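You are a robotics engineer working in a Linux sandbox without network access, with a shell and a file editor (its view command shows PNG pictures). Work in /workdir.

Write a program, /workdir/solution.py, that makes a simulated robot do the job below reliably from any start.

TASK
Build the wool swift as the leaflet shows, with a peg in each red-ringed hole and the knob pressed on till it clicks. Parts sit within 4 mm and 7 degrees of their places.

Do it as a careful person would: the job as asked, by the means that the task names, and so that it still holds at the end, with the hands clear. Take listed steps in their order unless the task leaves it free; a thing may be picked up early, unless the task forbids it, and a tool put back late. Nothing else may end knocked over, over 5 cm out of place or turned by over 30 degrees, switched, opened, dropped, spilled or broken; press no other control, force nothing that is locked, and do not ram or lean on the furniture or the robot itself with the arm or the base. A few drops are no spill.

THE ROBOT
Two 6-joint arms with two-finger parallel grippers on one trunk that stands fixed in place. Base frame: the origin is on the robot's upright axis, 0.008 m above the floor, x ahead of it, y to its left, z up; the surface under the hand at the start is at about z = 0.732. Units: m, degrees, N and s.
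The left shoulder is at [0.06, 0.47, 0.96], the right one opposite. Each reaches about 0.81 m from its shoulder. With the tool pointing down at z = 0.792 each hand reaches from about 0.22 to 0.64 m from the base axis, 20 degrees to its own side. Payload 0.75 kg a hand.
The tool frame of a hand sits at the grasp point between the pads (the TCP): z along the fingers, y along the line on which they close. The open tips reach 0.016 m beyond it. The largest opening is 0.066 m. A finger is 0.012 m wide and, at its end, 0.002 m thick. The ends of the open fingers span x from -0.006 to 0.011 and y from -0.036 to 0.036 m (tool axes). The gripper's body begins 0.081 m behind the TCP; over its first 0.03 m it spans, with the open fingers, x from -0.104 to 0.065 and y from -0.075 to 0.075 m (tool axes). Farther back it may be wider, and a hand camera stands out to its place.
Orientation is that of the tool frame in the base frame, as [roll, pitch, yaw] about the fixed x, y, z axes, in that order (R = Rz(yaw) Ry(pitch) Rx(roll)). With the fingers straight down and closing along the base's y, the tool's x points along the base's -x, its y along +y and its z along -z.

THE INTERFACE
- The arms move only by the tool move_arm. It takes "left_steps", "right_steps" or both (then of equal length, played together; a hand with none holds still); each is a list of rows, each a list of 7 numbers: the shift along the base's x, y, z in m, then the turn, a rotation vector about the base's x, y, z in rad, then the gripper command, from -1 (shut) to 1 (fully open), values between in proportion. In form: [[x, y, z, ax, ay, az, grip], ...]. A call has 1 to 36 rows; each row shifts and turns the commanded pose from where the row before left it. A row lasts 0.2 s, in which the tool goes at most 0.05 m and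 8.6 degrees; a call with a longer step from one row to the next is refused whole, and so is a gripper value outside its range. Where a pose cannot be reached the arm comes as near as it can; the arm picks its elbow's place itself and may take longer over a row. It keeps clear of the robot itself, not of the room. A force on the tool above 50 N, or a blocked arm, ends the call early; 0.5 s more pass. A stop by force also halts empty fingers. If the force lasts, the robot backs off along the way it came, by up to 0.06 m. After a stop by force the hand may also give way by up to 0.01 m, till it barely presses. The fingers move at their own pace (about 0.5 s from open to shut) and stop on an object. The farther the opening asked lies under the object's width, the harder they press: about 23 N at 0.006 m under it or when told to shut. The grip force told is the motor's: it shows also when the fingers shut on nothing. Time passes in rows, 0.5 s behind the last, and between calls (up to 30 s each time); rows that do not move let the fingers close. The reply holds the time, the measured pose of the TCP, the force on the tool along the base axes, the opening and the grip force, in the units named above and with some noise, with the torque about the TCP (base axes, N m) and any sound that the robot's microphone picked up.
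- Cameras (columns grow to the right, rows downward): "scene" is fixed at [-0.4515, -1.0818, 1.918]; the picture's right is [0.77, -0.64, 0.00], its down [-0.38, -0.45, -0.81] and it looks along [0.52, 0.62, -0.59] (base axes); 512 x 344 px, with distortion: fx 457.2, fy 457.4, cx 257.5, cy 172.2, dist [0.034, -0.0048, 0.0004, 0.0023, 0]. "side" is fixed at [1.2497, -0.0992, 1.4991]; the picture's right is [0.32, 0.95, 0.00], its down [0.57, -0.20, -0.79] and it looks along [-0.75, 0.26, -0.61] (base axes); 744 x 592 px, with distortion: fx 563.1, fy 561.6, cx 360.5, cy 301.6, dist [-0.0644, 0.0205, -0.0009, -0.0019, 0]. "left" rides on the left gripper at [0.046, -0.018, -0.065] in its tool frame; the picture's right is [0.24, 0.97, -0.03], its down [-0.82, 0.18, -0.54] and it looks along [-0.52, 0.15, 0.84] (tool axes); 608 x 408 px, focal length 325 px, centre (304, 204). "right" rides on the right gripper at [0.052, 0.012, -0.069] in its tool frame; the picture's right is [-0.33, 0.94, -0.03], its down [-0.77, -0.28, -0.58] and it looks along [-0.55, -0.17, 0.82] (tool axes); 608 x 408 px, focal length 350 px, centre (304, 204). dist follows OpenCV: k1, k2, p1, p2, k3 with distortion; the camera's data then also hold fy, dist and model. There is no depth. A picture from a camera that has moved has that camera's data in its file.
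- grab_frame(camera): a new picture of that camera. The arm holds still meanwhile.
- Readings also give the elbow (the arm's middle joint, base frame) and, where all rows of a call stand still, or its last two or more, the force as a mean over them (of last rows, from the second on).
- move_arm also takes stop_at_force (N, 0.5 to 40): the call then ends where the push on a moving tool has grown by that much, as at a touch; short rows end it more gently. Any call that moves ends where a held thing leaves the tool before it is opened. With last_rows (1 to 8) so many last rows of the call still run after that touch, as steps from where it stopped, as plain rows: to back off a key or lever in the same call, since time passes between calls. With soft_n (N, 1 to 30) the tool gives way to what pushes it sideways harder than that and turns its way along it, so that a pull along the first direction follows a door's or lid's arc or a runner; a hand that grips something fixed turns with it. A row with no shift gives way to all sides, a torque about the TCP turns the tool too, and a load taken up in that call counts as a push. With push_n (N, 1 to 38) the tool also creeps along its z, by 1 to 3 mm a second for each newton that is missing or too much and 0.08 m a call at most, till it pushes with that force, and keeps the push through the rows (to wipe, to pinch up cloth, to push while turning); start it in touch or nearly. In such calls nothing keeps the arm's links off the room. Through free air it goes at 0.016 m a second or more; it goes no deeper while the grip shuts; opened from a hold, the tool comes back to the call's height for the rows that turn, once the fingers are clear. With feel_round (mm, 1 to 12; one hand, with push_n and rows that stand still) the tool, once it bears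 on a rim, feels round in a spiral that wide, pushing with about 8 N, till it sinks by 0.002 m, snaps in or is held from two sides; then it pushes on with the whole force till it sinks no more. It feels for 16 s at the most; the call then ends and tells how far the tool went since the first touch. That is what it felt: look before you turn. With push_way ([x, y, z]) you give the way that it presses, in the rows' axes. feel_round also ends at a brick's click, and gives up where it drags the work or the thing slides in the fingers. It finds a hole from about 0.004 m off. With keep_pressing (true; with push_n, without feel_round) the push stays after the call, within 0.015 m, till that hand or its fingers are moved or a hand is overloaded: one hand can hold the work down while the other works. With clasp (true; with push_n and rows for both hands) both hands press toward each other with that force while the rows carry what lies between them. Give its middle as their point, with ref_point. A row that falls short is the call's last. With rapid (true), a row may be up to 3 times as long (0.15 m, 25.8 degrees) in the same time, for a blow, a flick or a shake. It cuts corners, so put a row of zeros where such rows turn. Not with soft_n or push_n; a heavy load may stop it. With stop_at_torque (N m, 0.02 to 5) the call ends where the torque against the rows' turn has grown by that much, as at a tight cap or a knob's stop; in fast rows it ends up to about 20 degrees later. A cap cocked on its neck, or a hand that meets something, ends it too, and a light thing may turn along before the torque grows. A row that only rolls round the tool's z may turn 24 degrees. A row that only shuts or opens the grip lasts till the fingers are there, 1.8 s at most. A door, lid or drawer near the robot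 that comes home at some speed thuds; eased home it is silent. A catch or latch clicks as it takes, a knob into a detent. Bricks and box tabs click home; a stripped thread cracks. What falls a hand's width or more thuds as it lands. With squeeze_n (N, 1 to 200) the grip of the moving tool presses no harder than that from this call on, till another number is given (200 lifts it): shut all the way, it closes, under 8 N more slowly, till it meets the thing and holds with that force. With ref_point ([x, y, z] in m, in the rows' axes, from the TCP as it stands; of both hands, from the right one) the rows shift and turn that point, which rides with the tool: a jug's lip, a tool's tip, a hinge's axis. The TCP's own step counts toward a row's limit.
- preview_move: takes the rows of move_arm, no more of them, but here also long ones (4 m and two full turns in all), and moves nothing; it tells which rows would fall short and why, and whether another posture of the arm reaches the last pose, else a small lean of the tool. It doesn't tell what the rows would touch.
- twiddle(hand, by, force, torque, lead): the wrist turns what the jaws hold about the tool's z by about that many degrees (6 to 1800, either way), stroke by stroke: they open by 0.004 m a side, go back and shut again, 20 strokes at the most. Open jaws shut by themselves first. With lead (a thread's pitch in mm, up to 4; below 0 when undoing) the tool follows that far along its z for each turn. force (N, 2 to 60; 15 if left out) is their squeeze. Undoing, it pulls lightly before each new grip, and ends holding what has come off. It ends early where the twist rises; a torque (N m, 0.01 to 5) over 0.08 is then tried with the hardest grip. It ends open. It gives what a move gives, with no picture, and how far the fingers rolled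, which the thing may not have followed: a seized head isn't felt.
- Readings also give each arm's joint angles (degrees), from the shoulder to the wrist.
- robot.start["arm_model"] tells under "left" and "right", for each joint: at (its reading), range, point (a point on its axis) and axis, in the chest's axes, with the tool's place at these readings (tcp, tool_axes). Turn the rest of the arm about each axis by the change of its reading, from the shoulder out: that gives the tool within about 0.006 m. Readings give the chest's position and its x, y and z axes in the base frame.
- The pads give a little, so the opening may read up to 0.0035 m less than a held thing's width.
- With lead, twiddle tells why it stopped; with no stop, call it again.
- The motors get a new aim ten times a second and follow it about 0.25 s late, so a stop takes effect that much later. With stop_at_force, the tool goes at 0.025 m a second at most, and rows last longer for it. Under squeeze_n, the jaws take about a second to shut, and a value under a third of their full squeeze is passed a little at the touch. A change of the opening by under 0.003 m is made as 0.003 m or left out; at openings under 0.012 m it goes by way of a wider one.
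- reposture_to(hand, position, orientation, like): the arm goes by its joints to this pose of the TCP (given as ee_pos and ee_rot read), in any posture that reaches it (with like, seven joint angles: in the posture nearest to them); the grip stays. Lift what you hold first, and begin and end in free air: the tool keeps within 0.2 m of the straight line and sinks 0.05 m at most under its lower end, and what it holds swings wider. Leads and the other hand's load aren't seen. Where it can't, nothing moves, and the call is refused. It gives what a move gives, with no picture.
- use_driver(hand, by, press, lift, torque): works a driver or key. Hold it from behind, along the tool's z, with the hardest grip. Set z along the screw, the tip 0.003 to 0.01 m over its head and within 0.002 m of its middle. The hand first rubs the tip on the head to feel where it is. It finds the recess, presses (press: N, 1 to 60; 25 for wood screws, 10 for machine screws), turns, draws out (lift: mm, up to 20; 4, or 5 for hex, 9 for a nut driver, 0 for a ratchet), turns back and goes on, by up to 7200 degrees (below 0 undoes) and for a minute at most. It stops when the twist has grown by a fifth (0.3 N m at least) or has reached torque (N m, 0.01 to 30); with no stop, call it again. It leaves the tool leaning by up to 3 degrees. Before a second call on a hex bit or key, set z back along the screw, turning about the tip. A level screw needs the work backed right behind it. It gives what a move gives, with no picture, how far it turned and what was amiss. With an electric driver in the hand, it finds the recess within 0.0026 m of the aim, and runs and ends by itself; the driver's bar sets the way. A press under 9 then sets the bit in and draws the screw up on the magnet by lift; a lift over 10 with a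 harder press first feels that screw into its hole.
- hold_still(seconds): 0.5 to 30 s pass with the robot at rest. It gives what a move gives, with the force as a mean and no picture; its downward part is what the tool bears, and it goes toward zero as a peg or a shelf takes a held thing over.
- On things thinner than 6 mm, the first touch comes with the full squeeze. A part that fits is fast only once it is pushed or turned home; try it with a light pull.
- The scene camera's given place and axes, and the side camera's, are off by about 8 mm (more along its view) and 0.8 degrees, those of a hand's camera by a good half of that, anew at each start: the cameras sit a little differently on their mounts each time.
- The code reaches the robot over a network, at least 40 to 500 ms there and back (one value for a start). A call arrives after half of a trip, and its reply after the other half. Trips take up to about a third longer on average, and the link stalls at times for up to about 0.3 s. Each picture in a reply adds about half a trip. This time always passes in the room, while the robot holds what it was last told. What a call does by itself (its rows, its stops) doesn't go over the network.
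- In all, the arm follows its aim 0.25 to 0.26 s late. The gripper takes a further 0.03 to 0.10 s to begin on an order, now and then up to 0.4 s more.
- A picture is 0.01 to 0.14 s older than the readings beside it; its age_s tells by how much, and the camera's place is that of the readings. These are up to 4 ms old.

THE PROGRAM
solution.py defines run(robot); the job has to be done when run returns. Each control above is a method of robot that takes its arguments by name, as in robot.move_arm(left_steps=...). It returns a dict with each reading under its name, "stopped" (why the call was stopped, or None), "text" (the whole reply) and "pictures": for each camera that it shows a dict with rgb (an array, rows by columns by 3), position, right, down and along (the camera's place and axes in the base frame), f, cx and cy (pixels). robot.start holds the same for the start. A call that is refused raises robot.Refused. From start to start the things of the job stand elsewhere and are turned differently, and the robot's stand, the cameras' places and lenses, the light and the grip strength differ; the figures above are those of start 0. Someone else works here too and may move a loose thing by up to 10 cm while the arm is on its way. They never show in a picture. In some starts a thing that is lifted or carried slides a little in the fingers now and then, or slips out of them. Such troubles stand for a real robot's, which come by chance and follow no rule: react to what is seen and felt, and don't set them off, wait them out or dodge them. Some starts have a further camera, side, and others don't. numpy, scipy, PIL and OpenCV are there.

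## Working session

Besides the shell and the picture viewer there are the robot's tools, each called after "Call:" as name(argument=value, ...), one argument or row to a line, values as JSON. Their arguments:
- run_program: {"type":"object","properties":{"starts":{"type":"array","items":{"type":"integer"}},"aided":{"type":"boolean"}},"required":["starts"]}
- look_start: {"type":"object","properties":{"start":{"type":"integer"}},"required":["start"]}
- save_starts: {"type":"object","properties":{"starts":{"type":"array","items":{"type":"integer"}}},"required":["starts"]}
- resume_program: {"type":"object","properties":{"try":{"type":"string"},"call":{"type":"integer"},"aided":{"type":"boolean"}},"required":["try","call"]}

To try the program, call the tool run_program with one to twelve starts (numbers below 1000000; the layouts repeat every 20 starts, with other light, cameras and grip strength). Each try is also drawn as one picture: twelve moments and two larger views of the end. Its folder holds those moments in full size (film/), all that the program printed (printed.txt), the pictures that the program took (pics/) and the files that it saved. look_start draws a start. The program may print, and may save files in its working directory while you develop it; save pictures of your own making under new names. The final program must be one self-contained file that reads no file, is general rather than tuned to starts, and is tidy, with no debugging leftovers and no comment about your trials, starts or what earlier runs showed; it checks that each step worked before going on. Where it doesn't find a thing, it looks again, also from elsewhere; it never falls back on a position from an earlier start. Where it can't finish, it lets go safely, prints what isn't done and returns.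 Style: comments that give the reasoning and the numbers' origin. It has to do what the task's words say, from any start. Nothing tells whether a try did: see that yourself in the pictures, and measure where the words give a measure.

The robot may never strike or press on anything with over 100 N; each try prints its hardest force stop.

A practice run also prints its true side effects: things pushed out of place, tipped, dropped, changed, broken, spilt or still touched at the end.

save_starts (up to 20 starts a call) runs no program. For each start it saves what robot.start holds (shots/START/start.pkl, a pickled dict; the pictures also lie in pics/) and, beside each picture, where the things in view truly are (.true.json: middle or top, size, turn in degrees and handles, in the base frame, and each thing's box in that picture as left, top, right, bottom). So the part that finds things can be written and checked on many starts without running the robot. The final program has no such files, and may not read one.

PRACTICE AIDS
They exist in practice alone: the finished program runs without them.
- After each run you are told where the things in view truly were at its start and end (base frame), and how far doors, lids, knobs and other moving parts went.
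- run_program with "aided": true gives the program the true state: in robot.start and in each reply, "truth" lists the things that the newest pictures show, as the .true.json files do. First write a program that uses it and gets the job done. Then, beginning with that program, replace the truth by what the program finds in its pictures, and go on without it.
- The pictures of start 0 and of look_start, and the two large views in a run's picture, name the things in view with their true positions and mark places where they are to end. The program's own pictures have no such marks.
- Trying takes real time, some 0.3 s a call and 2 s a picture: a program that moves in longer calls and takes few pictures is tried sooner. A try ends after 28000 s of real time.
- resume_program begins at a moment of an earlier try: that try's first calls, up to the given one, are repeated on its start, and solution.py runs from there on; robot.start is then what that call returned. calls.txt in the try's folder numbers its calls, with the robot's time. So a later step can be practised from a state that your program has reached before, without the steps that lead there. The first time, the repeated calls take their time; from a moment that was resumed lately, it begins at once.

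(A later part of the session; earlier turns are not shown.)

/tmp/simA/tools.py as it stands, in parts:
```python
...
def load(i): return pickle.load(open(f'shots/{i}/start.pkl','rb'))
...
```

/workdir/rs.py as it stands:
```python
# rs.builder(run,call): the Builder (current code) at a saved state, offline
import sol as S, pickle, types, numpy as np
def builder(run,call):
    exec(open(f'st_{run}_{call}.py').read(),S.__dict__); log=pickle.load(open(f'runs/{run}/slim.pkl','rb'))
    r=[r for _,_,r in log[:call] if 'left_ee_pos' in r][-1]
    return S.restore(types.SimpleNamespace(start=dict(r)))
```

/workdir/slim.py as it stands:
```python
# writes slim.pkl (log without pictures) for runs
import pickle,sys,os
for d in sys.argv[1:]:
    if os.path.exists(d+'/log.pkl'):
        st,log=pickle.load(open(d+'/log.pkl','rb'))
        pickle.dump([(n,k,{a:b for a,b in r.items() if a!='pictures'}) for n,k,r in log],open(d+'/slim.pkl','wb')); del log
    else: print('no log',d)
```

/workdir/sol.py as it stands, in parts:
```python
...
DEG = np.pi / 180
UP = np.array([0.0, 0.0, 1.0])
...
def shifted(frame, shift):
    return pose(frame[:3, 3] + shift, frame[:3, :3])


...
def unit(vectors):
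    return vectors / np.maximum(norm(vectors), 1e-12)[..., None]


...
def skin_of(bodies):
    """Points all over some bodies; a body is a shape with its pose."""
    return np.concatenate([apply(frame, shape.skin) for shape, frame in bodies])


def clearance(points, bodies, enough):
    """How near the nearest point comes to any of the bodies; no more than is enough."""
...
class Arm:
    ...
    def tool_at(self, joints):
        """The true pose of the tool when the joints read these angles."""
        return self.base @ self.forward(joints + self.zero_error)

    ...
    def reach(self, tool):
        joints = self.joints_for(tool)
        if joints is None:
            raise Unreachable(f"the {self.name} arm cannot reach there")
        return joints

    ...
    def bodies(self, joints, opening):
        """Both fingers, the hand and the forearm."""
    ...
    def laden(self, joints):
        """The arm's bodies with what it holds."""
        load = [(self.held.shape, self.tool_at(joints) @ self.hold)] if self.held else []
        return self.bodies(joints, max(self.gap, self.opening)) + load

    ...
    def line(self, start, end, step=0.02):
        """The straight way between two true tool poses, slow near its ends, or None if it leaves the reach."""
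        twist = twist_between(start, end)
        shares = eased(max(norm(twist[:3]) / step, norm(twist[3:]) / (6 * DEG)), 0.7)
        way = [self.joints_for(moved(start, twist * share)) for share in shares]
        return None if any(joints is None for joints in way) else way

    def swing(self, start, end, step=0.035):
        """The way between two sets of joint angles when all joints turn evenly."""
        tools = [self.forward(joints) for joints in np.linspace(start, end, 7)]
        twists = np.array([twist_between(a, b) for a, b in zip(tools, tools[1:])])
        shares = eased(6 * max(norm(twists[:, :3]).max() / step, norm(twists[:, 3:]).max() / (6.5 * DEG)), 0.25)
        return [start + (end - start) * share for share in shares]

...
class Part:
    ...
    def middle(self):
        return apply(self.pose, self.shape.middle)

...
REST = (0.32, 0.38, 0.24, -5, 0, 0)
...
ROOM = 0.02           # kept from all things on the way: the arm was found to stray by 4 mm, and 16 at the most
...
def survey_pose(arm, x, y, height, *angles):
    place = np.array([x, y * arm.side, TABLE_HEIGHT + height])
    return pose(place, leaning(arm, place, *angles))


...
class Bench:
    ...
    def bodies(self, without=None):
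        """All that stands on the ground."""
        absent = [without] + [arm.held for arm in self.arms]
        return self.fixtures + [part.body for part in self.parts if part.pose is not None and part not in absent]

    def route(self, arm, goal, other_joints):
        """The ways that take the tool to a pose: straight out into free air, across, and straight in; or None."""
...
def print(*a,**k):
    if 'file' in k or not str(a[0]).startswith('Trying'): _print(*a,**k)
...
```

```bash
cd /workdir && cat src/00_head.py; cat src/50_part.py
```

```text
"""Builds the wool swift: foot, cross foot, spindle, bush, light arm, dark arm, knob, four pegs.

The readings of the arms are degrees off and the holes leave about a millimetre, so the program first
calibrates both arms and hand cameras on the grain of the board's felt. It then finds the parts by fitting
their shapes to the edges in the pictures. Each part is looked at again before it is gripped, in the fingers
over its seat, and after it is let go; a step that did not work is done again from wherever the part lies.

Units are metres and radians; poses are 4 x 4 matrices in the base frame.
"""
import contextlib
import functools
import itertools

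import cv2
import numpy as np
from scipy.spatial import ConvexHull
from scipy.spatial.transform import Rotation

MM = 0.001
DEG = np.pi / 180
UP = np.array([0.0, 0.0, 1.0])


class Setback(Exception):
    """A step went wrong in a way that a fresh look and another try may mend."""


class Unreachable(Setback):
    """A move was not begun, because there is no safe way to make it."""


# ---------------------------------------------------------------- geometry

def rot(vector):
    """Rotation matrix of a rotation vector."""
    return cv2.Rodrigues(np.asarray(vector, float))[0]


def rotvec(matrix):
    return Rotation.from_matrix(matrix).as_rotvec()


def rot_x(angle):
    return rot([angle, 0, 0])


def rot_y(angle):
    return rot([0, angle, 0])


def rot_z(angle):
    return rot([0, 0, angle])


def pose(position=(0, 0, 0), axes=None):
    result = np.eye(4)
    result[:3, 3] = position
    if axes is not None:
        result[:3, :3] = axes
    return result


def inverse(frame):
    return pose(-frame[:3, 3] @ frame[:3, :3], frame[:3, :3].T)


def apply(frame, points):
    return np.asarray(points) @ frame[:3, :3].T + frame[:3, 3]


def shifted(frame, shift):
    return pose(frame[:3, 3] + shift, frame[:3, :3])


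def moved(frame, twist):
    """The frame shifted along and turned about its own axes."""
    return frame @ pose(twist[:3], rot(twist[3:6]))


def twist_between(start, end):
    """The twist for which moved(start, twist) is end."""
    step = inverse(start) @ end
    return np.r_[step[:3, 3], rotvec(step[:3, :3])]


def norm(vectors):
    return np.sqrt(np.sum(np.square(vectors), axis=-1))


def unit(vectors):
    return vectors / np.maximum(norm(vectors), 1e-12)[..., None]


def bearing(vector):
    return np.arctan2(vector[1], vector[0])


def wrap(angle, period=2 * np.pi):
    return (angle + period / 2) % period - period / 2


def tilt_of(frame):
    return np.arccos(np.clip(frame[2, 2], -1, 1))


def blur(image, sigma):
    return cv2.GaussianBlur(image, (0, 0), sigma)


def vertex_offset(before, peak, after):
    """Where a parabola through three equally spaced values has its top, from the middle one."""
    return 0.5 * (before - after) / np.minimum(before + after - 2 * peak, -1e-9)


# ---------------------------------------------------------------- the kit

PAD = np.array([2.5, 0, 7]) * MM   # the middle of the fingers' pads in the tool frame
TURNS = np.array([pose(axes=rot_z(turn * DEG)) for turn in range(0, 360, 15)])


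def grip_at(point, lean, bite=0.0):
    """The tool's pose in a part's frame: pads at a point or a bite short of it, leaning about the part's y."""
    return pose(point, rot_y(-lean) @ FINGERS_DOWN) @ pose(-PAD - bite * UP)


def resting(shape, axes, level):
    """The pose at which a shape, turned like this, rests on a level with its middle over the origin."""
    lowest = (shape.corners @ axes[2]).min()
    return pose([*-axes[:2] @ shape.middle, level - lowest], axes)


class Part:
    """A part of the kit. Its frame has z up as it sits in the swift, from the middle of its underside."""

    contrast = 1.0   # how plainly its edges show, against wood's

    def __init__(self, name, shape, width):
        self.name, self.shape = name, shape
        self.width, self.girth, self.height = width, 2 * shape.high[1], shape.high[2]
        self.pose = None
        self.doubt = None                    # tells how uncertain the last look left the place of a point of it
        self.holders = []                    # the poses at which the board has a holder for it
        self.riders = []                     # the parts that move with it once they are mounted
        self.mounted = False
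        self.tries = 0                       # at mounting it
        self.takes = []                      # the tool poses that it has been reached for with

    @property
    def body(self):
        return self.shape, self.pose

    @property
    def middle(self):
        return apply(self.pose, self.shape.middle)

    def lookalikes(self):
        """The poses that only a close look tells from its supposed one."""
        return [self.pose]

    def span(self, grip):
        """How wide it is between the fingers."""
        return self.width

    def withdrawn(self, tool, grip):
        """A tool pose moved back along the fingers till their tips are 24 mm clear of the part."""
        points = apply(inverse(grip), self.shape.skin)
        between = points[abs(points[:, 0] - PAD[0]) < 0.026]
        return tool @ pose((between[:, 2].min() - 0.04) * UP)


class Bar(Part):
    """A foot or an arm."""

    slant = 0.6   # the sine of how far from level the fingers may close on it

    def __init__(self, name, size, notch_up, scale, holes=()):
        self.make_shape = functools.partial(bar_shape, size, notch_up, scale, holes)
        super().__init__(name, self.make_shape(), size[1] * scale * MM)
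        middle = self.shape.middle
        self.rolls = [pose(middle, rot_x(roll * DEG)) @ pose(-middle) for roll in (0, 90, 180, 270)]

    def equivalents(self, frame):
        """The frames that put it at the very same place."""
        return frame @ TURNS[::len(TURNS) // 2]

    def attitudes(self):
        """How it may be laid down on the way to its seat."""
        return [np.eye(3)]

    def grips(self, frame):
        """Costs and grips from the face that is up: as near the middle as the crossing bar lets the fingers be."""
        face = min(self.rolls, key=lambda roll: tilt_of(frame @ roll))
        for beside, side, lean in itertools.product((16, 26, 45), (-1, 1), range(-40, 41, 10)):
            point = [side * (self.width / 2 + beside * MM), 0, self.height / 2 + 4 * MM]
            yield (beside / 30) ** 2 + (lean / 45) ** 2, face @ grip_at(point, lean * DEG)

    def span(self, grip):
        return self.width if abs(grip[1, 1]) > 0.7 else self.height

    def candidates(self, search, level, askew):
        """Lists of likely poses on a level: flat, or askew: on another face, or with one side or one end raised."""
        turns = np.arange(0, np.pi, 4.5 * MM / self.shape.high[0])
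        attitudes = ([rot_x(roll * DEG) for roll in (-90, -26, -13, 13, 26, 90, 180)]
                     + [rot_y(pitch * DEG) for pitch in (-11, -6, -2.5, 2.5, 6, 11)]) if askew else [np.eye(3)]
        return [search.lying(self.shape, resting(self.shape, axes, level), turns) for axes in attitudes]

    def lookalikes(self):
        """One that has been handled may have fallen on any of its faces, and one that seems overturned may not be."""
        doubtful = self.takes or tilt_of(self.pose) > 45 * DEG
        frames = [self.pose @ roll for roll in self.rolls] if doubtful else [self.pose]
        levels = [apply(frame, self.shape.corners)[:, 2].min() for frame in frames]
        return [shifted(frame, (levels[0] - level) * UP) for frame, level in zip(frames, levels)]

    def may_look(self, colour):
        """Wood is warm in colour or burnt out to white, never green."""
        red, green, blue = colour
        return red > 0.97 * green and red > blue


class Round(Part):
    """A part from the lathe, with the heights in mm at which it may be gripped, the best first."""

    slant = 0.3
    profile, grip_heights, bores = [], [], ()

    def __init__(self, name, scale):
        self.radii, self.heights = np.transpose(self.profile) * scale * MM
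        shape = turned_shape(self.profile, scale, self.bores)
        super().__init__(name, shape, 2 * self.radius_at(self.grip_heights[0] * MM))

    def radius_at(self, height):
        return np.interp(height, self.heights, self.radii)

    def equivalents(self, frame):
        level = bearing(frame[2, :2])   # the turn that makes y level
        return frame @ pose(axes=rot_z(level)) @ TURNS

    def attitudes(self):
        return [np.eye(3), rot_y(np.pi / 2)]

    def grips(self, frame):
        """Costs and grips. A little lean shows the part's tip to the camera; tight spots take the fingertips."""
        leans = range(-60, 61, 5) if tilt_of(frame) < 30 * DEG else range(-180, 180, 5)
        for (rank, height), bite, lean in itertools.product(enumerate(self.grip_heights), (0, 5.5, 8.5), leans):
            cost = 0.2 * rank + 0.2 * bite + min(((lean - 15) / 45) ** 2, 3)
            yield cost, grip_at(height * MM * UP, lean * DEG, bite * MM)

    def candidates(self, search, level, askew):
        """Lists of likely poses on a level: upright, by its top or its sides, or askew: lying, perhaps aslant."""
        slender = self.height > 2 * self.width
        if askew:
            turns = np.arange(0, 2 * np.pi, 6 * MM / self.height)
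            return [search.lying(self.shape, resting(self.shape, rot_y(tilt * DEG), level), turns)
                    for tilt in ((75, 90, 105) if slender else (90,))]
        ribs = [(self.radius_at(z), z) for z in self.height * np.array([0.38, 0.5, 0.62, 0.78, 0.92])]
        upright = pose(level * UP)
        return [search.lying(self.shape, upright, [0]), search.standing(upright, ribs[:5 if slender else 3])]


class Spindle(Round):
    profile, grip_heights = SPINDLE, [44]
    contrast = 0.75   # it mirrors the felt

    def may_look(self, colour):
        return min(colour) > 0.6 * max(colour) and 45 < min(colour) < 215


class Bush(Round):
    profile, grip_heights, bores = BUSH, [13.5, 8], (CENTRE_HOLE, CENTRE_HOLE)

    def may_look(self, colour):
        return min(colour) > 0.6 * max(colour)


class Knob(Round):
    profile, grip_heights, bores = KNOB, [14, 9], (KNOB_HOLE,)

    def may_look(self, colour):
        """Red, or pink where it shines."""
        red, green, blue = colour
        return red > 1.12 * green and abs(green - blue) < 0.5 * (red - green)

    def lookalikes(self):
        """From afar it is a red ball, whether it stands, lies on its side or rests on its dome."""
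        return [pose(self.middle, rot_z(turn * DEG) @ rot_y(tilt * DEG)) @ pose(-self.shape.middle)
                for tilt, step in ((0, 360), (90, 20), (125, 30), (155, 60), (180, 360)) for turn in range(0, 360, step)]


class Peg(Round):
    profile, grip_heights = PEG, [50, 62, 74]

    def may_look(self, colour):
        """Pale wood, which burns out to white where the light falls on it."""
        red, green, blue = colour
        return red > (1.0 if blue > 155 else 1.1) * blue and 0.58 * red < green < 1.04 * red

    def lookalikes(self):
        """One that has been put into its hole may have jumped and be stuck there aslant."""
        tilts = 14 * DEG * spokes(6) if self.takes and tilt_of(self.pose) < 7 * DEG else []
        return [self.pose] + [self.pose @ pose(7 * MM * UP, rot(tilt)) for tilt in tilts]
```

```bash
cd /workdir && export OMP_NUM_THREADS=1 && cat state.py | head -50; python slim.py runs/029_start194 >/dev/null 2>&1; python state.py 029_start194 540 | tail -3; grep -n '^\[5[0-4][0-9]\]' runs/029_start194/trace.txt | grep -v candidate | cut -c1-170 | tail -42
```

```text
# state.py RUN CALL: replays the run's own code up to a call; writes st_RUN_CALL.py, whose restore(robot) gives the Builder for resume_program
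import sys,importlib.util,pickle,numpy as np,base64
from replay import *
run,stop=sys.argv[1],int(sys.argv[2])
spec=importlib.util.spec_from_file_location('sol',f'runs/{run}/solution.py'); S=importlib.util.module_from_spec(spec); sys.modules['sol']=S; spec.loader.exec_module(S)
S._OUT=open('v/state_trace.txt','w'); R=Replay(run,stop); B=S.Builder(R)
try: B.build()
except End: pass
print('replayed to',R.i)
st=dict(B={k:getattr(B,k) for k in('level','board','scale','site','peg_shoulder')},rings=[(B.parts.index(b),x) for b,x in B.rings],
 parts=[(p.pose,p.mounted,p.tries) for p in B.parts],
 arms=[({k:v for k,v in a.__dict__.items() if k not in('robot','other','held','reply')},B.parts.index(a.held) if a.held else None) for a in B.arms])
open(f'st_{run}_{stop}.py','w').write(f'''

def restore(robot):
    import pickle,base64
    st=pickle.loads(base64.b64decode({base64.b64encode(pickle.dumps(st))!r}))
    pic=dict(right=[1,0,0],down=[0,1,0],along=[0,0,1],position=[0,0,0]); robot.start['pictures']=dict(left=pic,right=pic)
    B=Builder(robot); B.__dict__.update(st['B']); B.furnish(); B.make_kit(); B.rings=[(B.parts[i],x) for i,x in st['rings']]
    for b in (B.light_arm,B.dark_arm): b.shape=b.make_shape((-113,113))
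    for p,s in zip(B.parts,st['parts']): p.pose,p.mounted,p.tries=s
    for a,(d,h) in zip(B.arms,st['arms']): a.__dict__.update(d); a.held=None if h is None else B.parts[h]; a.read(robot.start)
    return B
''')
replayed to 540
500:[503]    rest [ 0.6 -1.   5.8]
501:[504]    rest [ 1.  -1.1  6. ]
502:[505]    rest [ 0.3 -0.7  4.4]
503:[506]    rest [-0.7 -0.2  2.8]
504:[507]    rest [-0.7 -0.1  2.6]
505:[508]    rest [-0.2 -0.2  2.7]
506:[509]    rest [0.763 0.462 1.149]
507:[510]    rest [0.663 0.362 1.149]
508:[511]    rest [0.768 0.26  1.152]
509:[512]    rest [ 0.435 -0.512  0.55 ]
510:[513]    rest [ 0.452 -0.537  0.174]
511:[514]    rest [ 0.675 -0.636  0.279]
512:[515]    rest [-0.7  0.1 -3.6]
513:[517] refit dark arm support 0.557 moved [ 1.041 -0.171 -0.205] tilt 2.069 doubt 0.426 #123
514:[521]    sink 0 13.158 [-0.142 -0.954] [-1.0, -2.8, 2.3]
515:[522]    sink 0 12.172 [-0.472 -1.157] [-2.3, -4.7, 3.2]
516:[523]    sink 0 11.581 [-0.1 -1.7] [1.8, 5.0, 5.7]
517:[524]    sink 0 8.781 [ 0.49  -0.777] [1.8, 4.4, 3.6]
518:[525]    sink 0 5.482 [ 0.806 -0.118] [1.0, 2.1, 3.4]
519:[526]    sink 0 1.077 [0.974 0.617] [-1.1, -3.2, 1.6]
520:[528]    rise [-1.5  0.1 -5.2]
521:[529]    rise [-1.5 -0.1 -4.6]
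522:[530]    rise [-0.6  0.1 -3.3]
523:[531]    rise [-0.2  0.5 -3.3]
524:[532]    rise [-0.4  0.4 -3.1]
525:[533]    rise [ 0.3  0.5 -2.4]
526:[534]    rise [ 0.3  0.5 -2.3]
527:[535]    rise [-1.1  1.  -2.4]
528:[536]    rise [ 0.155  0.249 -0.304]
529:[537]    rise [-0.063  0.245 -0.206]
530:[538]    rise [-1.061  0.629 -0.219]
531:[539]    rise [ 0.1 -0.1  1.4]
532:[540] SETBACK the left arm has no free way
533:[544]    move miss [ 1.5 -3.6  0.3]
534:[545]    move miss [ 3.5  2.  -1.2]
535:[546]    move miss [-2.   3.1 -0.6]
536:[549]    move miss [-1.1 -1.7  2.5]
```

```bash
cd /workdir && export OMP_NUM_THREADS=1 && cat > t_route.py <<'E'
import rs, sol as S, numpy as np
from sol import *
B=rs.builder('029_start194',540)
L,R=B.arms
print(L.joints/DEG,L.tool[:3,3],R.tool[:3,3],R.held and R.held.name,L.opening,L.gap)
obst=B.bodies()+B.ground; other=R.laden(R.joints)
def room(j):
    p=skin_of(L.laden(j)); return np.array([clearance(p,obst,2*ROOM),clearance(p,other,2*ROOM)-0.01]).round(3)
print('start',room(L.aim))
rest=survey_pose(L,*REST); end=L.reach(rest); print('end',room(end))
tool=L.tool_at(L.aim); home=unit(rest[:3,3]-tool[:3,3])
for d in (UP,-tool[:3,2],unit(UP+home),home):
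    for dist in (0.02,0.04,0.07,0.11,0.17):
        way=L.line(tool,shifted(tool,dist*d))
        if way is None: print(d.round(2),dist,None); continue
        ac=L.swing(way[-1],end,0.02)
        print(d.round(2),dist,np.min([room(j) for j in way[-4:]],0),room(way[-1]),'across',np.min([room(j) for j in ac],0))
print(B.route(L,rest,R.joints) is None)
for p in B.pegs: print(p.name,p.mounted,p.middle.round(3))
E
python t_route.py
```

```text
[31.447 53.586 61.501 56.187 46.291  4.371] [0.542 0.036 0.829] [0.316 0.021 0.851] peg 2 0.0 0.0
start [0.02 0.03]
end [0.04 0.03]
[0. 0. 1.] 0.02 [0.014 0.03 ] [0.014 0.03 ] across [0.012 0.03 ]
[0. 0. 1.] 0.04 [0.014 0.03 ] [0.019 0.03 ] across [0.019 0.03 ]
[0. 0. 1.] 0.07 [0.016 0.03 ] [0.028 0.03 ] across [0.033 0.03 ]
[0. 0. 1.] 0.11 [0.024 0.03 ] [0.04 0.03] across [0.04 0.03]
[0. 0. 1.] 0.17 [0.04 0.03] [0.04 0.03] across [0.04 0.03]
[-0.07  0.74  0.66] 0.02 [0.017 0.03 ] [0.017 0.03 ] across [0.012 0.03 ]
[-0.07  0.74  0.66] 0.04 [0.014 0.03 ] [0.014 0.03 ] across [0.013 0.03 ]
[-0.07  0.74  0.66] 0.07 [0.014 0.03 ] [0.022 0.03 ] across [0.023 0.03 ]
[-0.07  0.74  0.66] 0.11 [0.014 0.03 ] [0.04 0.03] across [0.04 0.03]
[-0.07  0.74  0.66] 0.17 [0.04 0.03] [0.04 0.03] across [0.04 0.03]
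[-0.31  0.48  0.82] 0.02 [0.013 0.03 ] [0.013 0.03 ] across [0.01 0.03]
[-0.31  0.48  0.82] 0.04 [0.011 0.03 ] [0.011 0.03 ] across [0.009 0.03 ]
[-0.31  0.48  0.82] 0.07 [0.011 0.03 ] [0.015 0.03 ] across [0.018 0.03 ]
[-0.31  0.48  0.82] 0.11 [0.008 0.03 ] [0.039 0.03 ] across [0.04 0.03]
[-0.31  0.48  0.82] 0.17 [0.04 0.03] [0.04 0.03] across [0.04 0.03]
[-0.51  0.78  0.36] 0.02 [0.012 0.03 ] [0.012 0.03 ] across [0.007 0.03 ]
[-0.51  0.78  0.36] 0.04 [0.007 0.03 ] [0.007 0.03 ] across [0.007 0.03 ]
[-0.51  0.78  0.36] 0.07 [0.005 0.03 ] [0.005 0.03 ] across [0.009 0.03 ]
[-0.51  0.78  0.36] 0.11 [0.007 0.03 ] [0.016 0.03 ] across [0.01 0.03]
[-0.51  0.78  0.36] 0.17 [0.011 0.03 ] [0.012 0.03 ] across [0.016 0.03 ]
True
peg 1 True [0.422 0.129 0.843]
peg 2 False [ 0.526 -0.21   0.8  ]
peg 3 False [ 0.6   -0.279  0.8  ]
peg 4 False [ 0.602 -0.212  0.8  ]
```

```bash
cd /workdir && export OMP_NUM_THREADS=1 && cat rel.py; python rel.py 'runs/029*' | cut -c1-190
```

```text
# rel.py GLOB: every peg release on the swift: how (e=eased, s=sunk), measured to-go/tilt, true tilt of the peg, true fall
import glob,sys,pickle,numpy as np,re
for d in sorted(glob.glob('runs/'+sys.argv[1])):
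    log=pickle.load(open(d+'/slim.pkl','rb')); L=[(int(l[1:l.index(']')]),l) for l in open(d+'/trace.txt').read().splitlines() if l[:1]=='[']; out=[]
    for i,(n,k,r) in enumerate(log):
        if n!='move_arm' or 'right_steps' not in k or k['right_steps'][0][6]<-.9: continue
        j=max([j for j in range(max(i-12,0),i) if 'right_steps' in log[j][1]],default=None)
        if j is None or log[j][1]['right_steps'][0][6]>-.9 or not .0095<log[j][2]['right_finger_gap']<.0135: continue
        l=[l for c,l in L if i-2<=c<=i and re.search(' sink | ease ',l)]
        if not l: continue
        p=np.array(r['right_ee_pos']); near=lambda rr:min([x for x in rr.get('truth') or [] if 'peg' in x['name']],key=lambda x:np.linalg.norm(np.array(x['centre'])-p),default=None)
        a,b=near(log[i-1][2]),near(r); l=l[-1]
        s='e%.1f/%.1f'%(float(l.split()[4]),float(l.split('tilt ')[1].split()[0])) if ' ease ' in l else 's'
        if a and b:
            f=np.linalg.norm(np.array(a['centre'])-b['centre'])*1e3; s+=f":T{a['tilt']}"+(' BOOM' if f>8 else '')
        if s[0]=='e' or 'T0' not in s or 'BOOM' in s: out.append(s)
    print(d[5:8],d[-3:],' '.join(out))
```

```bash
cd /workdir && export OMP_NUM_THREADS=1 && ls runs/029*/slim.pkl runs/023*/slim.pkl | wc -l; python rel.py '029*' | cut -c1-190;  python rel.py '023*' | cut -c1-190; python rel.py '025*' | cut -c1-190;  python rel.py '027*' | cut -c1-190
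```

```text
22
029 181 e1.6/0.9:T0 e1.3/1.6:T2
029 183 e2.3/0.6:T1 e1.4/0.5:T1 e2.4/0.3:T0
029 184 e1.9/0.4:T1 e1.4/1.1:T1
029 186 e2.0/0.2:T0 e0.8/1.3:T1 s:T6 BOOM e2.0/0.6:T1 s:T89 e1.6/0.7:T1
029 187 e0.6/0.3:T0 e1.6/0.1:T0 e0.8/1.6:T2 e-0.6/0.9:T1
029 191 e1.9/0.5:T0 e1.4/1.4:T2 e0.5/0.1:T0 BOOM e2.2/0.4:T0 e0.3/1.1:T1
029 194 e1.6/0.8:T0 s:T1 e2.1/1.0:T1 e0.9/0.8:T0
029 196 e2.3/0.7:T0 s:T1 e1.8/0.7:T1 e1.8/0.5:T1
029 197 e1.6/0.8:T1 s:T1 e2.0/0.7:T1
029 199 e2.0/0.4:T0 e1.9/0.5:T0
023 100 e1.3/1.7:T1 s:T1 e-0.5/1.3:T2 e0.7/1.2:T1 e1.1/0.6:T1
023 101 e0.9/1.2:T1 e0.9/0.5:T1 e0.6/0.9:T1 e0.7/0.9:T1
023 102 e0.8/0.4:T1 e-0.8/0.7:T0 e0.2/1.1:T1 e1.3/0.3:T0
023 104 e0.7/0.3:T1 e0.3/0.1:T0 e1.0/0.9:T1 e1.1/0.7:T1
023 106 e0.9/0.2:T1 e-0.3/1.6:T1 e0.6/0.6:T0 e1.0/0.4:T1
023 110 e1.2/0.5:T0 e0.9/0.5:T0 e1.2/1.3:T1 e1.3/1.5:T2
023 114 e0.7/0.9:T1 e-0.3/0.9:T1 e1.2/0.8:T1 e1.3/0.9:T0
023 115 e0.8/0.7:T0 e0.9/0.9:T1 e0.8/0.8:T1 e0.3/0.7:T1
023 116 e1.3/0.5:T1 s:T1 e1.2/0.9:T1 e0.4/0.2:T0 e1.0/0.6:T0
023 117 e0.6/0.4:T1 e0.3/1.4:T1 e1.3/0.2:T0 e1.0/0.4:T1
023 118 e0.8/0.6:T0 e0.1/0.8:T1 e0.4/0.1:T0 e1.1/0.2:T0
023 119 e0.3/0.9:T0 e0.9/0.2:T0 e0.4/0.2:T0 e0.4/0.1:T0
025 120 e2.5/0.7:T1 e1.2/0.4:T1 s:T1 e1.8/0.2:T0
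025 122 e2.4/0.5:T1 s:T2
025 123 e1.6/0.9:T1 s:T1 s:T3
025 125 e1.7/0.3:T1 s:T1
025 127 e1.9/0.2:T0 e1.2/0.4:T1 s:T0 BOOM s:T90 e1.9/1.1:T1 s:T1
025 128 e2.1/0.4:T0 s:T1
025 129 e0.6/0.4:T0 s:T1
025 130 e1.8/1.0:T0 s:T1
025 131 e2.0/0.3:T0 s:T1 s:T1 s:T1
025 133 e2.3/0.5:T0 s:T1
025 136 
025 137 e1.9/0.8:T0 s:T1 s:T1
027 140 e1.6/0.7:T0 s:T1 s:T1
027 141 e-0.6/0.5:T0 s:T1
027 142 e1.3/0.6:T0 s:T1 s:T1
027 144 e1.8/0.1:T0 s:T1 s:T1
027 146 e0.3/1.2:T1 s:T1 s:T0 BOOM s:T113 BOOM s:T1
027 149 e1.8/0.9:T1 s:T1
027 152 e0.6/0.3:T0 s:T1 s:T1
027 154 
027 155 e0.5/0.5:T0 e2.1/1.1:T1 s:T1
027 156 e1.2/0.3:T0 s:T1 s:T1 s:T1
027 158 e1.4/0.7:T0 s:T1 s:T1 s:T1
027 159 e1.9/1.1:T1 s:T2 BOOM s:T1
```

```bash
cd /workdir && export OMP_NUM_THREADS=1 && python - <<'E'
import glob,pickle,collections
for d in sorted(glob.glob('runs/02[3579]*/slim.pkl')):
    log=pickle.load(open(d,'rb'))
    h=[(i,n[0],str(r['heard'])) for i,(n,k,r) in enumerate(log) if r.get('heard')]
    if len(h)!=1: print(d[5:17],h)
log=pickle.load(open('runs/029_start191/slim.pkl','rb'))
print([ (x) for x in log[-1][2]['truth'] if 'knob' in x['name']], [x for x in log[900][2]['truth'] if 'knob' in x['name']])
E
ls runs/029_start191 | head -20; cat build.py; cat dev/*.py | head -90
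```

```text
023_start116 [(382, 'm', 'snap'), (550, 'm', 'thud')]
025_start127 [(391, 'm', 'snap'), (673, 'm', 'thud')]
025_start136 []
027_start141 [(356, 'm', 'snap'), (590, 'm', 'thud, thud, thud'), (591, 'm', 'thud, thud')]
027_start146 [(376, 'm', 'snap'), (587, 'm', 'thud, thud, thud'), (588, 'm', 'thud, thud'), (757, 'm', 'thud')]
027_start154 []
027_start159 [(382, 'm', 'snap'), (525, 'm', 'thud, thud, thud, thud')]
029_start186 [(366, 'm', 'snap'), (890, 'm', 'thud')]
029_start191 [(414, 'm', 'snap'), (1037, 'm', 'pop')]
029_start196 [(389, 'm', 'snap'), (793, 'm', 'thud, thud')]
[{'name': 'red knob', 'centre': [0.398, 0.062, 0.822], 'size': [0.028, 0.028, 0.023], 'yaw': 118.0, 'tilt': 2, 'foot_top_z': [0.81, 0.834]}] [{'name': 'red knob', 'centre': [0.399, 0.061, 0.821], 'size': [0.028, 0.028, 0.023], 'yaw': 145.0, 'tilt': 2, 'foot_top_z': [0.809, 0.833]}]
calls.txt
film
film.png
log.pkl
log.tmp
pics
printed.txt
show.pkl
slim.pkl
solution.py
trace.txt
import glob,sys,re
src=''.join(open(f).read() for f in sorted(glob.glob('src/*.py')))
if sys.argv[1:]==['final']:
    src=''.join(l for l in src.splitlines(True) if not l.lstrip().startswith('trace('))
    open('solution.py','w').write(src.rstrip()+'\n')
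else:
    dev=src+''.join(open(f).read() for f in sys.argv[1:])+open('dev_rec.py').read()
    open('solution.py','w').write(dev); open('sol.py','w').write(dev)cat: 'dev/*.py': No such file or directory
```

```bash
cd /workdir && cat src/10_shape.py; cat sim.py
```

```text
# ---------------------------------------------------------------- shapes

class Shape:
    """A rigid thing: convex solids, which hide and obstruct, and short pieces of edge to seek in pictures.

    Solids are given by their corners and edges as (middle, span, normal of one face, normal of the other), in mm.
    """

    def __init__(self, solids, edges=(), scale=1.0, spacing=6):
        hulls = [ConvexHull(np.array(corners, float)) for corners in solids]
        size = scale * MM
        self.planes = [np.unique(hull.equations.round(5), axis=0) * [1, 1, 1, size] for hull in hulls]
        self.corners = np.concatenate([hull.points for hull in hulls]) * size
        self.low, self.high = self.corners.min(0), self.corners.max(0)
        self.middle = (self.low + self.high) / 2
        self.skin = np.concatenate([surface_points(hull, spacing) for hull in hulls]) * size
        self.edges = np.reshape(edges, (-1, 4, 3)) * np.array([size, size, 1, 1])[:, None]

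    def outline(self, eye):
        """Middles and spans of the edges that show from here: silhouettes, and creases sharper than 40 degrees."""
        middles, spans, one, other = self.edges.transpose(1, 0, 2)
        faces_one, faces_other = np.sum((eye - middles) * one, 1) > 0, np.sum((eye - middles) * other, 1) > 0
        sharp = np.sum(one * other, 1) < np.cos(40 * DEG)
        shows = (faces_one != faces_other) | (faces_one & sharp)
        return middles[shows], spans[shows]

    def hides(self, points, eye, margin):
        """For each point, whether a solid, grown by the margin, cuts the line from it to the eye."""
        hidden = np.zeros(len(points), bool)
        for planes in self.planes:
            near, far = (ends @ planes[:, :3].T + planes[:, 3] - margin for ends in (points, eye))
            cut = near / (near - far + 1e-12)
            enters, leaves = np.where(near > 0, cut, 0).max(1), np.where(far > 0, cut, 1).min(1)
            hidden |= (enters < leaves) & ~np.any((near > 0) & (far > 0), 1)
        return hidden

    def contains(self, points):
        return np.any([np.all(points @ planes[:, :3].T + planes[:, 3] < 0, 1) for planes in self.planes], 0)

    def distance(self, points, enough):
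        """How near the nearest point comes (below 0: inside); no more than is enough."""
        points = points[np.all((points > self.low - enough) & (points < self.high + enough), 1)]
        if len(points) == 0:
            return enough
        return min((planes[:, :3] @ points.T + planes[:, 3:]).max(0).min(initial=enough) for planes in self.planes)


def surface_points(hull, spacing):
    points = [hull.points]
    for triangle in hull.points[hull.simplices]:
        count = int(1.5 * norm(triangle - np.roll(triangle, 1, 0)).max() / spacing) + 1
        i, j = np.triu_indices(count + 1)
        points.append(np.c_[i, j - i, count - j] @ triangle / count)
    points = np.concatenate(points)
    _, firsts = np.unique(np.round(points / spacing), axis=0, return_index=True)
    return points[np.union1d(firsts, hull.vertices)]


def box(low, high):
    return list(itertools.product(*zip(low, high)))


def straight_edge(start, end, one, other, piece=9):
    start, end = np.array(start, float), np.array(end, float)
    count = int(norm(end - start) / piece) + 1
    span = (end - start) / count
    return [(start + (k + 0.5) * span, span, one, other) for k in range(count)]


def box_edges(low, high, piece=9):
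    edges = []
    for along, a, b in ((0, 1, 2), (1, 2, 0), (2, 0, 1)):
        for sign_a, sign_b in itertools.product((-1, 1), repeat=2):
            one, other = sign_a * np.eye(3)[a], sign_b * np.eye(3)[b]
            start = np.where(one + other > 0, high, low)
            edges += straight_edge(start, np.where(np.arange(3) == along, high, start), one, other, piece)
    return edges


def spokes(count, phase=0.0):
    angles = (np.arange(count) + phase) * 2 * np.pi / count
    return np.c_[np.cos(angles), np.sin(angles), np.zeros(count)]


def rim_edge(middle, diameter, facing):
    """A hole's rim or a painted ring, on a face that looks up (1) or down (-1)."""
    return [(middle + out * diameter / 2, np.cross(UP, out) * diameter / 4, facing * UP, np.zeros(3))
            for out in spokes(10)]


def turned_shape(profile, scale, bores=()):
    """A part from the lathe, by its (radius, height) from the bottom up, and the bores in its bottom and its top."""
    profile = np.array([(0, profile[0][1]), *profile, (0, profile[-1][1])], float)
    normals = unit(np.diff(profile, axis=0)) @ [[0, -1], [1, 0]]

    def at(flat, out):
        return flat[0] * out + flat[1] * UP

    edges = []
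    for corner, below, above in zip(profile[1:], normals, normals[1:]):
        count = 12 + int(corner[0])
        for out in spokes(count):
            span = np.cross(UP, out) * 2 * np.pi * corner[0] / count
            edges.append((at(corner, out), span, at(below, out), at(above, out)))
    solids = []
    for start, end, normal in zip(profile, profile[1:], normals):
        if end[1] > start[1]:
            solids.append([at(flat, out) for flat in (start, end) for out in spokes(12)])
        if end[1] > start[1] + 2:
            for before, out, after in zip(spokes(36, -0.5), spokes(36), spokes(36, 0.5)):
                edges += straight_edge(at(start, out), at(end, out), at(normal, before), at(normal, after), 6)
    for bore, height, facing in zip(bores, (0, profile[-1, 1]), (-1, 1)):
        edges += rim_edge(height * UP, bore, facing)
    return Shape(solids, edges, scale)


def bar_shape(size, notch_up, scale, holes=(), rings=()):
    """A bar along x, lying on z = 0, with a half-lap notch a millimetre wider than itself and a hole in that."""
    length, width, height = size
    end, side, notch = length / 2, width / 2, width / 2 + 0.5
    web, mouth, facing = (0, height, 1) if notch_up else (height, 0, -1)
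    halves = [((notch, -side, 0), (end, side, height)), ((-end, -side, 0), (-notch, side, height))]
    middle = (-notch, -side, min(web, height / 2)), (notch, side, max(web, height / 2))
    edges = [edge for part in (*halves, middle) for edge in box_edges(*part) if abs(abs(edge[0][0]) - notch) > 0.1]
    for x in (-notch, notch):
        wall = np.array([-np.sign(x), 0, 0])
        lip = x * (1 + 0.7 / notch)   # the middle of its chamfer
        edges += straight_edge((lip, -side, mouth - 0.7 * facing), (lip, side, mouth - 0.7 * facing), facing * UP, wall)
        edges += straight_edge((x, -side, height / 2), (x, side, height / 2), facing * UP, wall)
        for y in (-side, side):
            edges += straight_edge((x, y, height / 2), (x, y, mouth), (0, np.sign(y), 0), wall, 12)
    edges += rim_edge(height / 2 * UP, CENTRE_HOLE, facing) + rim_edge(web * UP, CENTRE_HOLE, -facing)
    for x in holes:
        edges += rim_edge(np.array([x, 0, height - 0.6]), PEG_HOLE, 1)
    for x in rings:
        edges += rim_edge(np.array([x, 0, height]), RING, 1)
    return Shape([box(*part) for part in (*halves, middle)], edges, scale)


def board_shape(scale):
    """The felt board (z = 0 on the felt, y along it) with the pegs' rack and the spindle's block, which are fixed."""
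    corners = [np.r_[BOARD[:2] / 2 - inset, 0] for inset in (0, BOARD_RIM)]
    stands = [((26, -368, 0), (143, -264, 12.5)), ((-94, -275, 0), (-57, -238, 22))]
    edges = [edge for corner in corners for edge in box_edges(-corner - UP, corner, 20) if edge[0][2] == 0]
    edges += [edge for stand in stands for edge in box_edges(*stand)]
    return Shape([box(*stand) for stand in stands], edges, scale)


# The kit's sizes in mm, measured in the hand cameras' pictures. One scale for them all is found on the spot.
BOARD, BOARD_RIM = np.array([360.0, 880.0, 10.0]), 6
BLOCK_HOLE, RACK_HOLES = np.array([-76.5, -255, 0]), np.array([(x, y, 1) for x in (44, 124) for y in (-280, -350)])
FOOT, ARM = (220, 36, 24), (335, 30, 20)
PEG_HOLES, LANDS = (-150, -113, -76, 76, 113, 150), (131, 161, 95)   # along an arm; the lands are clear of holes
CENTRE_HOLE, PEG_HOLE, KNOB_HOLE, RING = 11.8, 10.2, 7.5, 21   # diameters as they show, within the holes' chamfers
SPINDLE = [(4.4, 0), (5, 1), (5, 57.5), (3.25, 57.5), (3.25, 67.5), (2.4, 69)]
BUSH = [(18.2, 0), (19, 0.8), (19, 15.2), (18.2, 16)]
KNOB = [(12, 0), (15, 2.5), (15, 15.5), (12, 21.5), (7, 24), (2, 25.5)]
PEG = [(3.6, 0), (4.5, 1), (4.5, 13), (8, 13), (8, 18), (6.5, 25.5), (6.5, 91), (9.4, 97.7), (9.3, 102), (7.2, 106.5),
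       (4.1, 109)]

# The robot's own shapes. A finger's inner face is y = 0 at its tip; it tapers as its own camera shows. The hand's
# body is as described, but split into rails, bracket, cameras and wrist as the fixed cameras show them.
FINGER = Shape([box((-2, 0, 16.4), (8.3, 2.5, 16.4)) + box((-37, 8, -81), (28, 44, -81))])
FINGERTIPS = np.array(box((-2, -2.5, 16.4), (8.3, 2.5, 16.4))) * MM   # their corners when they are shut
HAND = Shape([box((-42, -77, -150), (42, 77, -80)), box((-118, -27, -160), (-42, 27, -84)),
              box((42, -45, -110), (68, 45, -62)), box((-38, -38, -238), (38, 38, -150))], spacing=14)
FOREARM_SHAPE = Shape([box((-35, -40, -30), (35, 40, 300))], spacing=30)
PLATFORM = Shape([box((-180, -600, 773), (183, 600, 835))]
                 + [box((-10, y - 70, 835), (130, y + 70, 1000)) for y in (-470, 470)], spacing=200)


def skin_of(bodies):
    """Points all over some bodies; a body is a shape with its pose."""
    return np.concatenate([apply(frame, shape.skin) for shape, frame in bodies])


def clearance(points, bodies, enough):
    """How near the nearest point comes to any of the bodies; no more than is enough."""
    columns = np.ascontiguousarray(points.T)
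    low, high = columns.min(1) - enough, columns.max(1) + enough
    for shape, frame in bodies:
        middle, half = apply(frame, shape.middle), abs(frame[:3, :3]) @ (shape.high - shape.middle)
        if (middle + half > low).all() and (middle - half < high).all():
            enough = shape.distance((frame[:3, :3].T @ (columns - frame[:3, 3:])).T, enough)
    return enough


def hidden_by(bodies, points, eye, margin):
    hidden = np.zeros(len(points), bool)
    for shape, frame in bodies:
        back = inverse(frame)
        hidden |= shape.hides(apply(back, points), apply(back, eye), margin)
    return hidden


# sim.py [layouts]: the whole logic on a perfect kinematic robot with oracle perception
import sol as S, numpy as np, sys, time, traceback
from tools import *
from scipy.spatial.transform import Rotation
MM,DEG=S.MM,S.DEG
class Fake:
    class Refused(Exception): pass
    def __init__(s,i): s.start=load(i)
W={}
def play(arm,rows):
    B=W['B']; W['rows']+=len(rows); W['calls']+=1
    arm.joints=arm.aim.copy(); arm.read_pose=arm.forward(arm.joints); held=W.get(arm.name)
    if held: held[0].true=arm.tool@held[1]
    if held and arm.opening>0:
        p=held[0]; W[arm.name]=held=None
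        if p in B.pegs and S.norm((p.true-B.seat_of(p).pose)[:2,3])<.002: p.true=B.seat_of(p).pose
    if not held and arm.opening==0 and arm.gap>0:
        for p in B.parts:
            if p.shape.distance(S.apply(S.inverse(p.true)@arm.tool,S.PAD[None]),.02)<.0095: W[arm.name]=held=(p,S.inverse(arm.tool)@p.true)
    arm.gap=held[0].span(S.inverse(held[1])) if held else arm.opening
    if abs(arm.opening-.013)<1e-6 and arm.tool[2,3]<B.knob.true[2,3]+B.knob.height+.013: arm.clicks+=1
S.Arm.play=play
def vinit(v,arm):
    W['pics']+=1; v.arm=arm; v.joints=arm.joints; v.place()
S.View.__init__=vinit
S.View.shows=lambda s,p,o=():np.ones(len(p),bool)
def refit(B,part,views,spread=None,guesses=(),enough=0):
    ok=min(S.norm(S.apply(g,part.shape.middle)-S.apply(part.true,part.shape.middle)) for g in (guesses or [part.pose]))<.012
    if ok: part.pose=part.true
    return ok
S.Bench.refit=refit
S.Handler.check_load=lambda B,arm,seat,views:0
class Se:
    def __init__(s,*a): pass
S.Search=Se
import types
S.Bench.sightings=lambda B,p,*a:[types.SimpleNamespace(pose=p.true,support=1)]
S.best_of=lambda f:list(f)[0]
def find(B,parts,search):
    for p in parts: p.pose=p.true
    return True
S.Bench.find=find
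class FF:
    def __init__(s,*a): s.pose,s.growth,s.support,s.state=W['board'],W['scale']/W['B'].scale,1,np.zeros(7)
def world(i,rng=None):
    T=truth(i); b=[t for t in T if 'board' in t['name']][0]; sc=b['size'][0]/.88
    B=W['B']=S.Builder(Fake(i)); B.level=b['foot_top_z'][0]+.01*sc; B.scale=sc
    B.board=S.pose([*b['centre'][:2],B.level],S.rot_z((b['yaw']+90)*DEG)); B.furnish(); B.make_kit()
    pool=list(T)
    for p in B.parts:
        key={'foot':'swift foot','light arm':'swift arm','dark arm':'swift arm'}.get(p.name,'peg' if 'peg' in p.name else p.name)
        C=sorted([t for t in pool if key in t['name']],key=lambda t:t['centre'][1] if 'arm' in key else np.hypot(t['centre'][0]-.06,t['centre'][1]+.47))
        t=C[0]; pool.remove(t)
        if i==18 and p.name=='knob': t=dict(t,centre=[.482,-.463,B.table+p.height/2],tilt=180)
        R=S.rot_z(t['yaw']*DEG)
        if t['tilt']:
            if isinstance(p,S.Bar) and t['tilt']>8: R=min([R@S.rot_x(k*t['tilt']*DEG) for k in(1,-1)],key=lambda R:-R[1,2])
            elif not isinstance(p,S.Bar): R=R@S.rot_y(t['tilt']*DEG)
        p.true=S.pose(t['centre'],R)@S.pose(-p.shape.middle); p.pose=p.true
    B.peg_shoulder=B.arms[1].shoulder; B.rings=[(bar,k*.113*sc) for bar in(B.light_arm,B.dark_arm) for k in(-1,1)]
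    B.take_stock=lambda:None
    return B
def scatter(B,rng,lying):
    for p in B.parts:
        if rng.random()<.5:
            for _ in range(50):
                R=S.rot_y(np.pi/2) if lying and not isinstance(p,S.Bar) and rng.random()<.6 else np.eye(3)
                a=rng.uniform(0,6.3); turn=S.bearing(p.true[:3,0])+rng.uniform(-.3,.3) if isinstance(p,S.Bar) else rng.uniform(0,6.3)
                f=S.pose([*(p.middle[:2]+rng.uniform(.03,.1)*np.array([np.cos(a),np.sin(a)])),0],S.rot_z(turn))@S.resting(p.shape,R,B.level)
                loc=S.apply(S.inverse(B.board)@f,p.shape.middle)
                if S.clearance(S.apply(f,p.shape.skin),B.bodies(p),.01)>.008 and np.all(abs(loc[:2])<[.16,.41]): p.true=p.pose=f; break
if __name__=='__main__':
  for a in sys.argv[1:] or map(str,range(20)):
    i,_,seed=a.partition(':'); i=int(i); W.clear(); W.update(rows=0,calls=0,pics=0); t=time.time(); S._OUT=open(f'v/sim_{a}.txt','w'); S.print=lambda *a,**k:print(*a,**k) if 'file' in k else 0
    B=world(i)
    if seed[:1]=='f':
        for p,k in zip((B.foot,B.cross_foot,B.light_arm,B.dark_arm),seed[1:]): p.true=p.pose=S.shifted(p.true@p.rolls[int(k)],(int(k)%2)*(p.width-p.height)/2*S.UP)
    elif seed: scatter(B,np.random.default_rng(int(seed)*100+i),int(seed)%2)
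    try: B.build(); B.leave()
    except Exception: print(traceback.format_exc()[-400:])
    L=open(f'v/sim_{a}.txt').read().split('\n'); import collections
    costs=[L[k-1].split()[-1][:3]+l.split(' at ')[0].split()[-1][0] for k,l in enumerate(L) if l.startswith('[0] grip')]
    costs+=['S'+l.split()[5][:3] for l in L if l.startswith('[0] steady')]; costs.insert(0,'%d'%(S.bearing(B.site[:3,0])/DEG))
    print(a,B.site is not None and B.site[:2,3].round(2),' '.join(costs),W['calls'],W['rows'],W['pics'],'t%.0f'%(time.time()-t),dict(collections.Counter(l[12:] for l in L if 'SETBACK' in l)),[p.name for p in B.parts if not p.mounted],flush=True)
```

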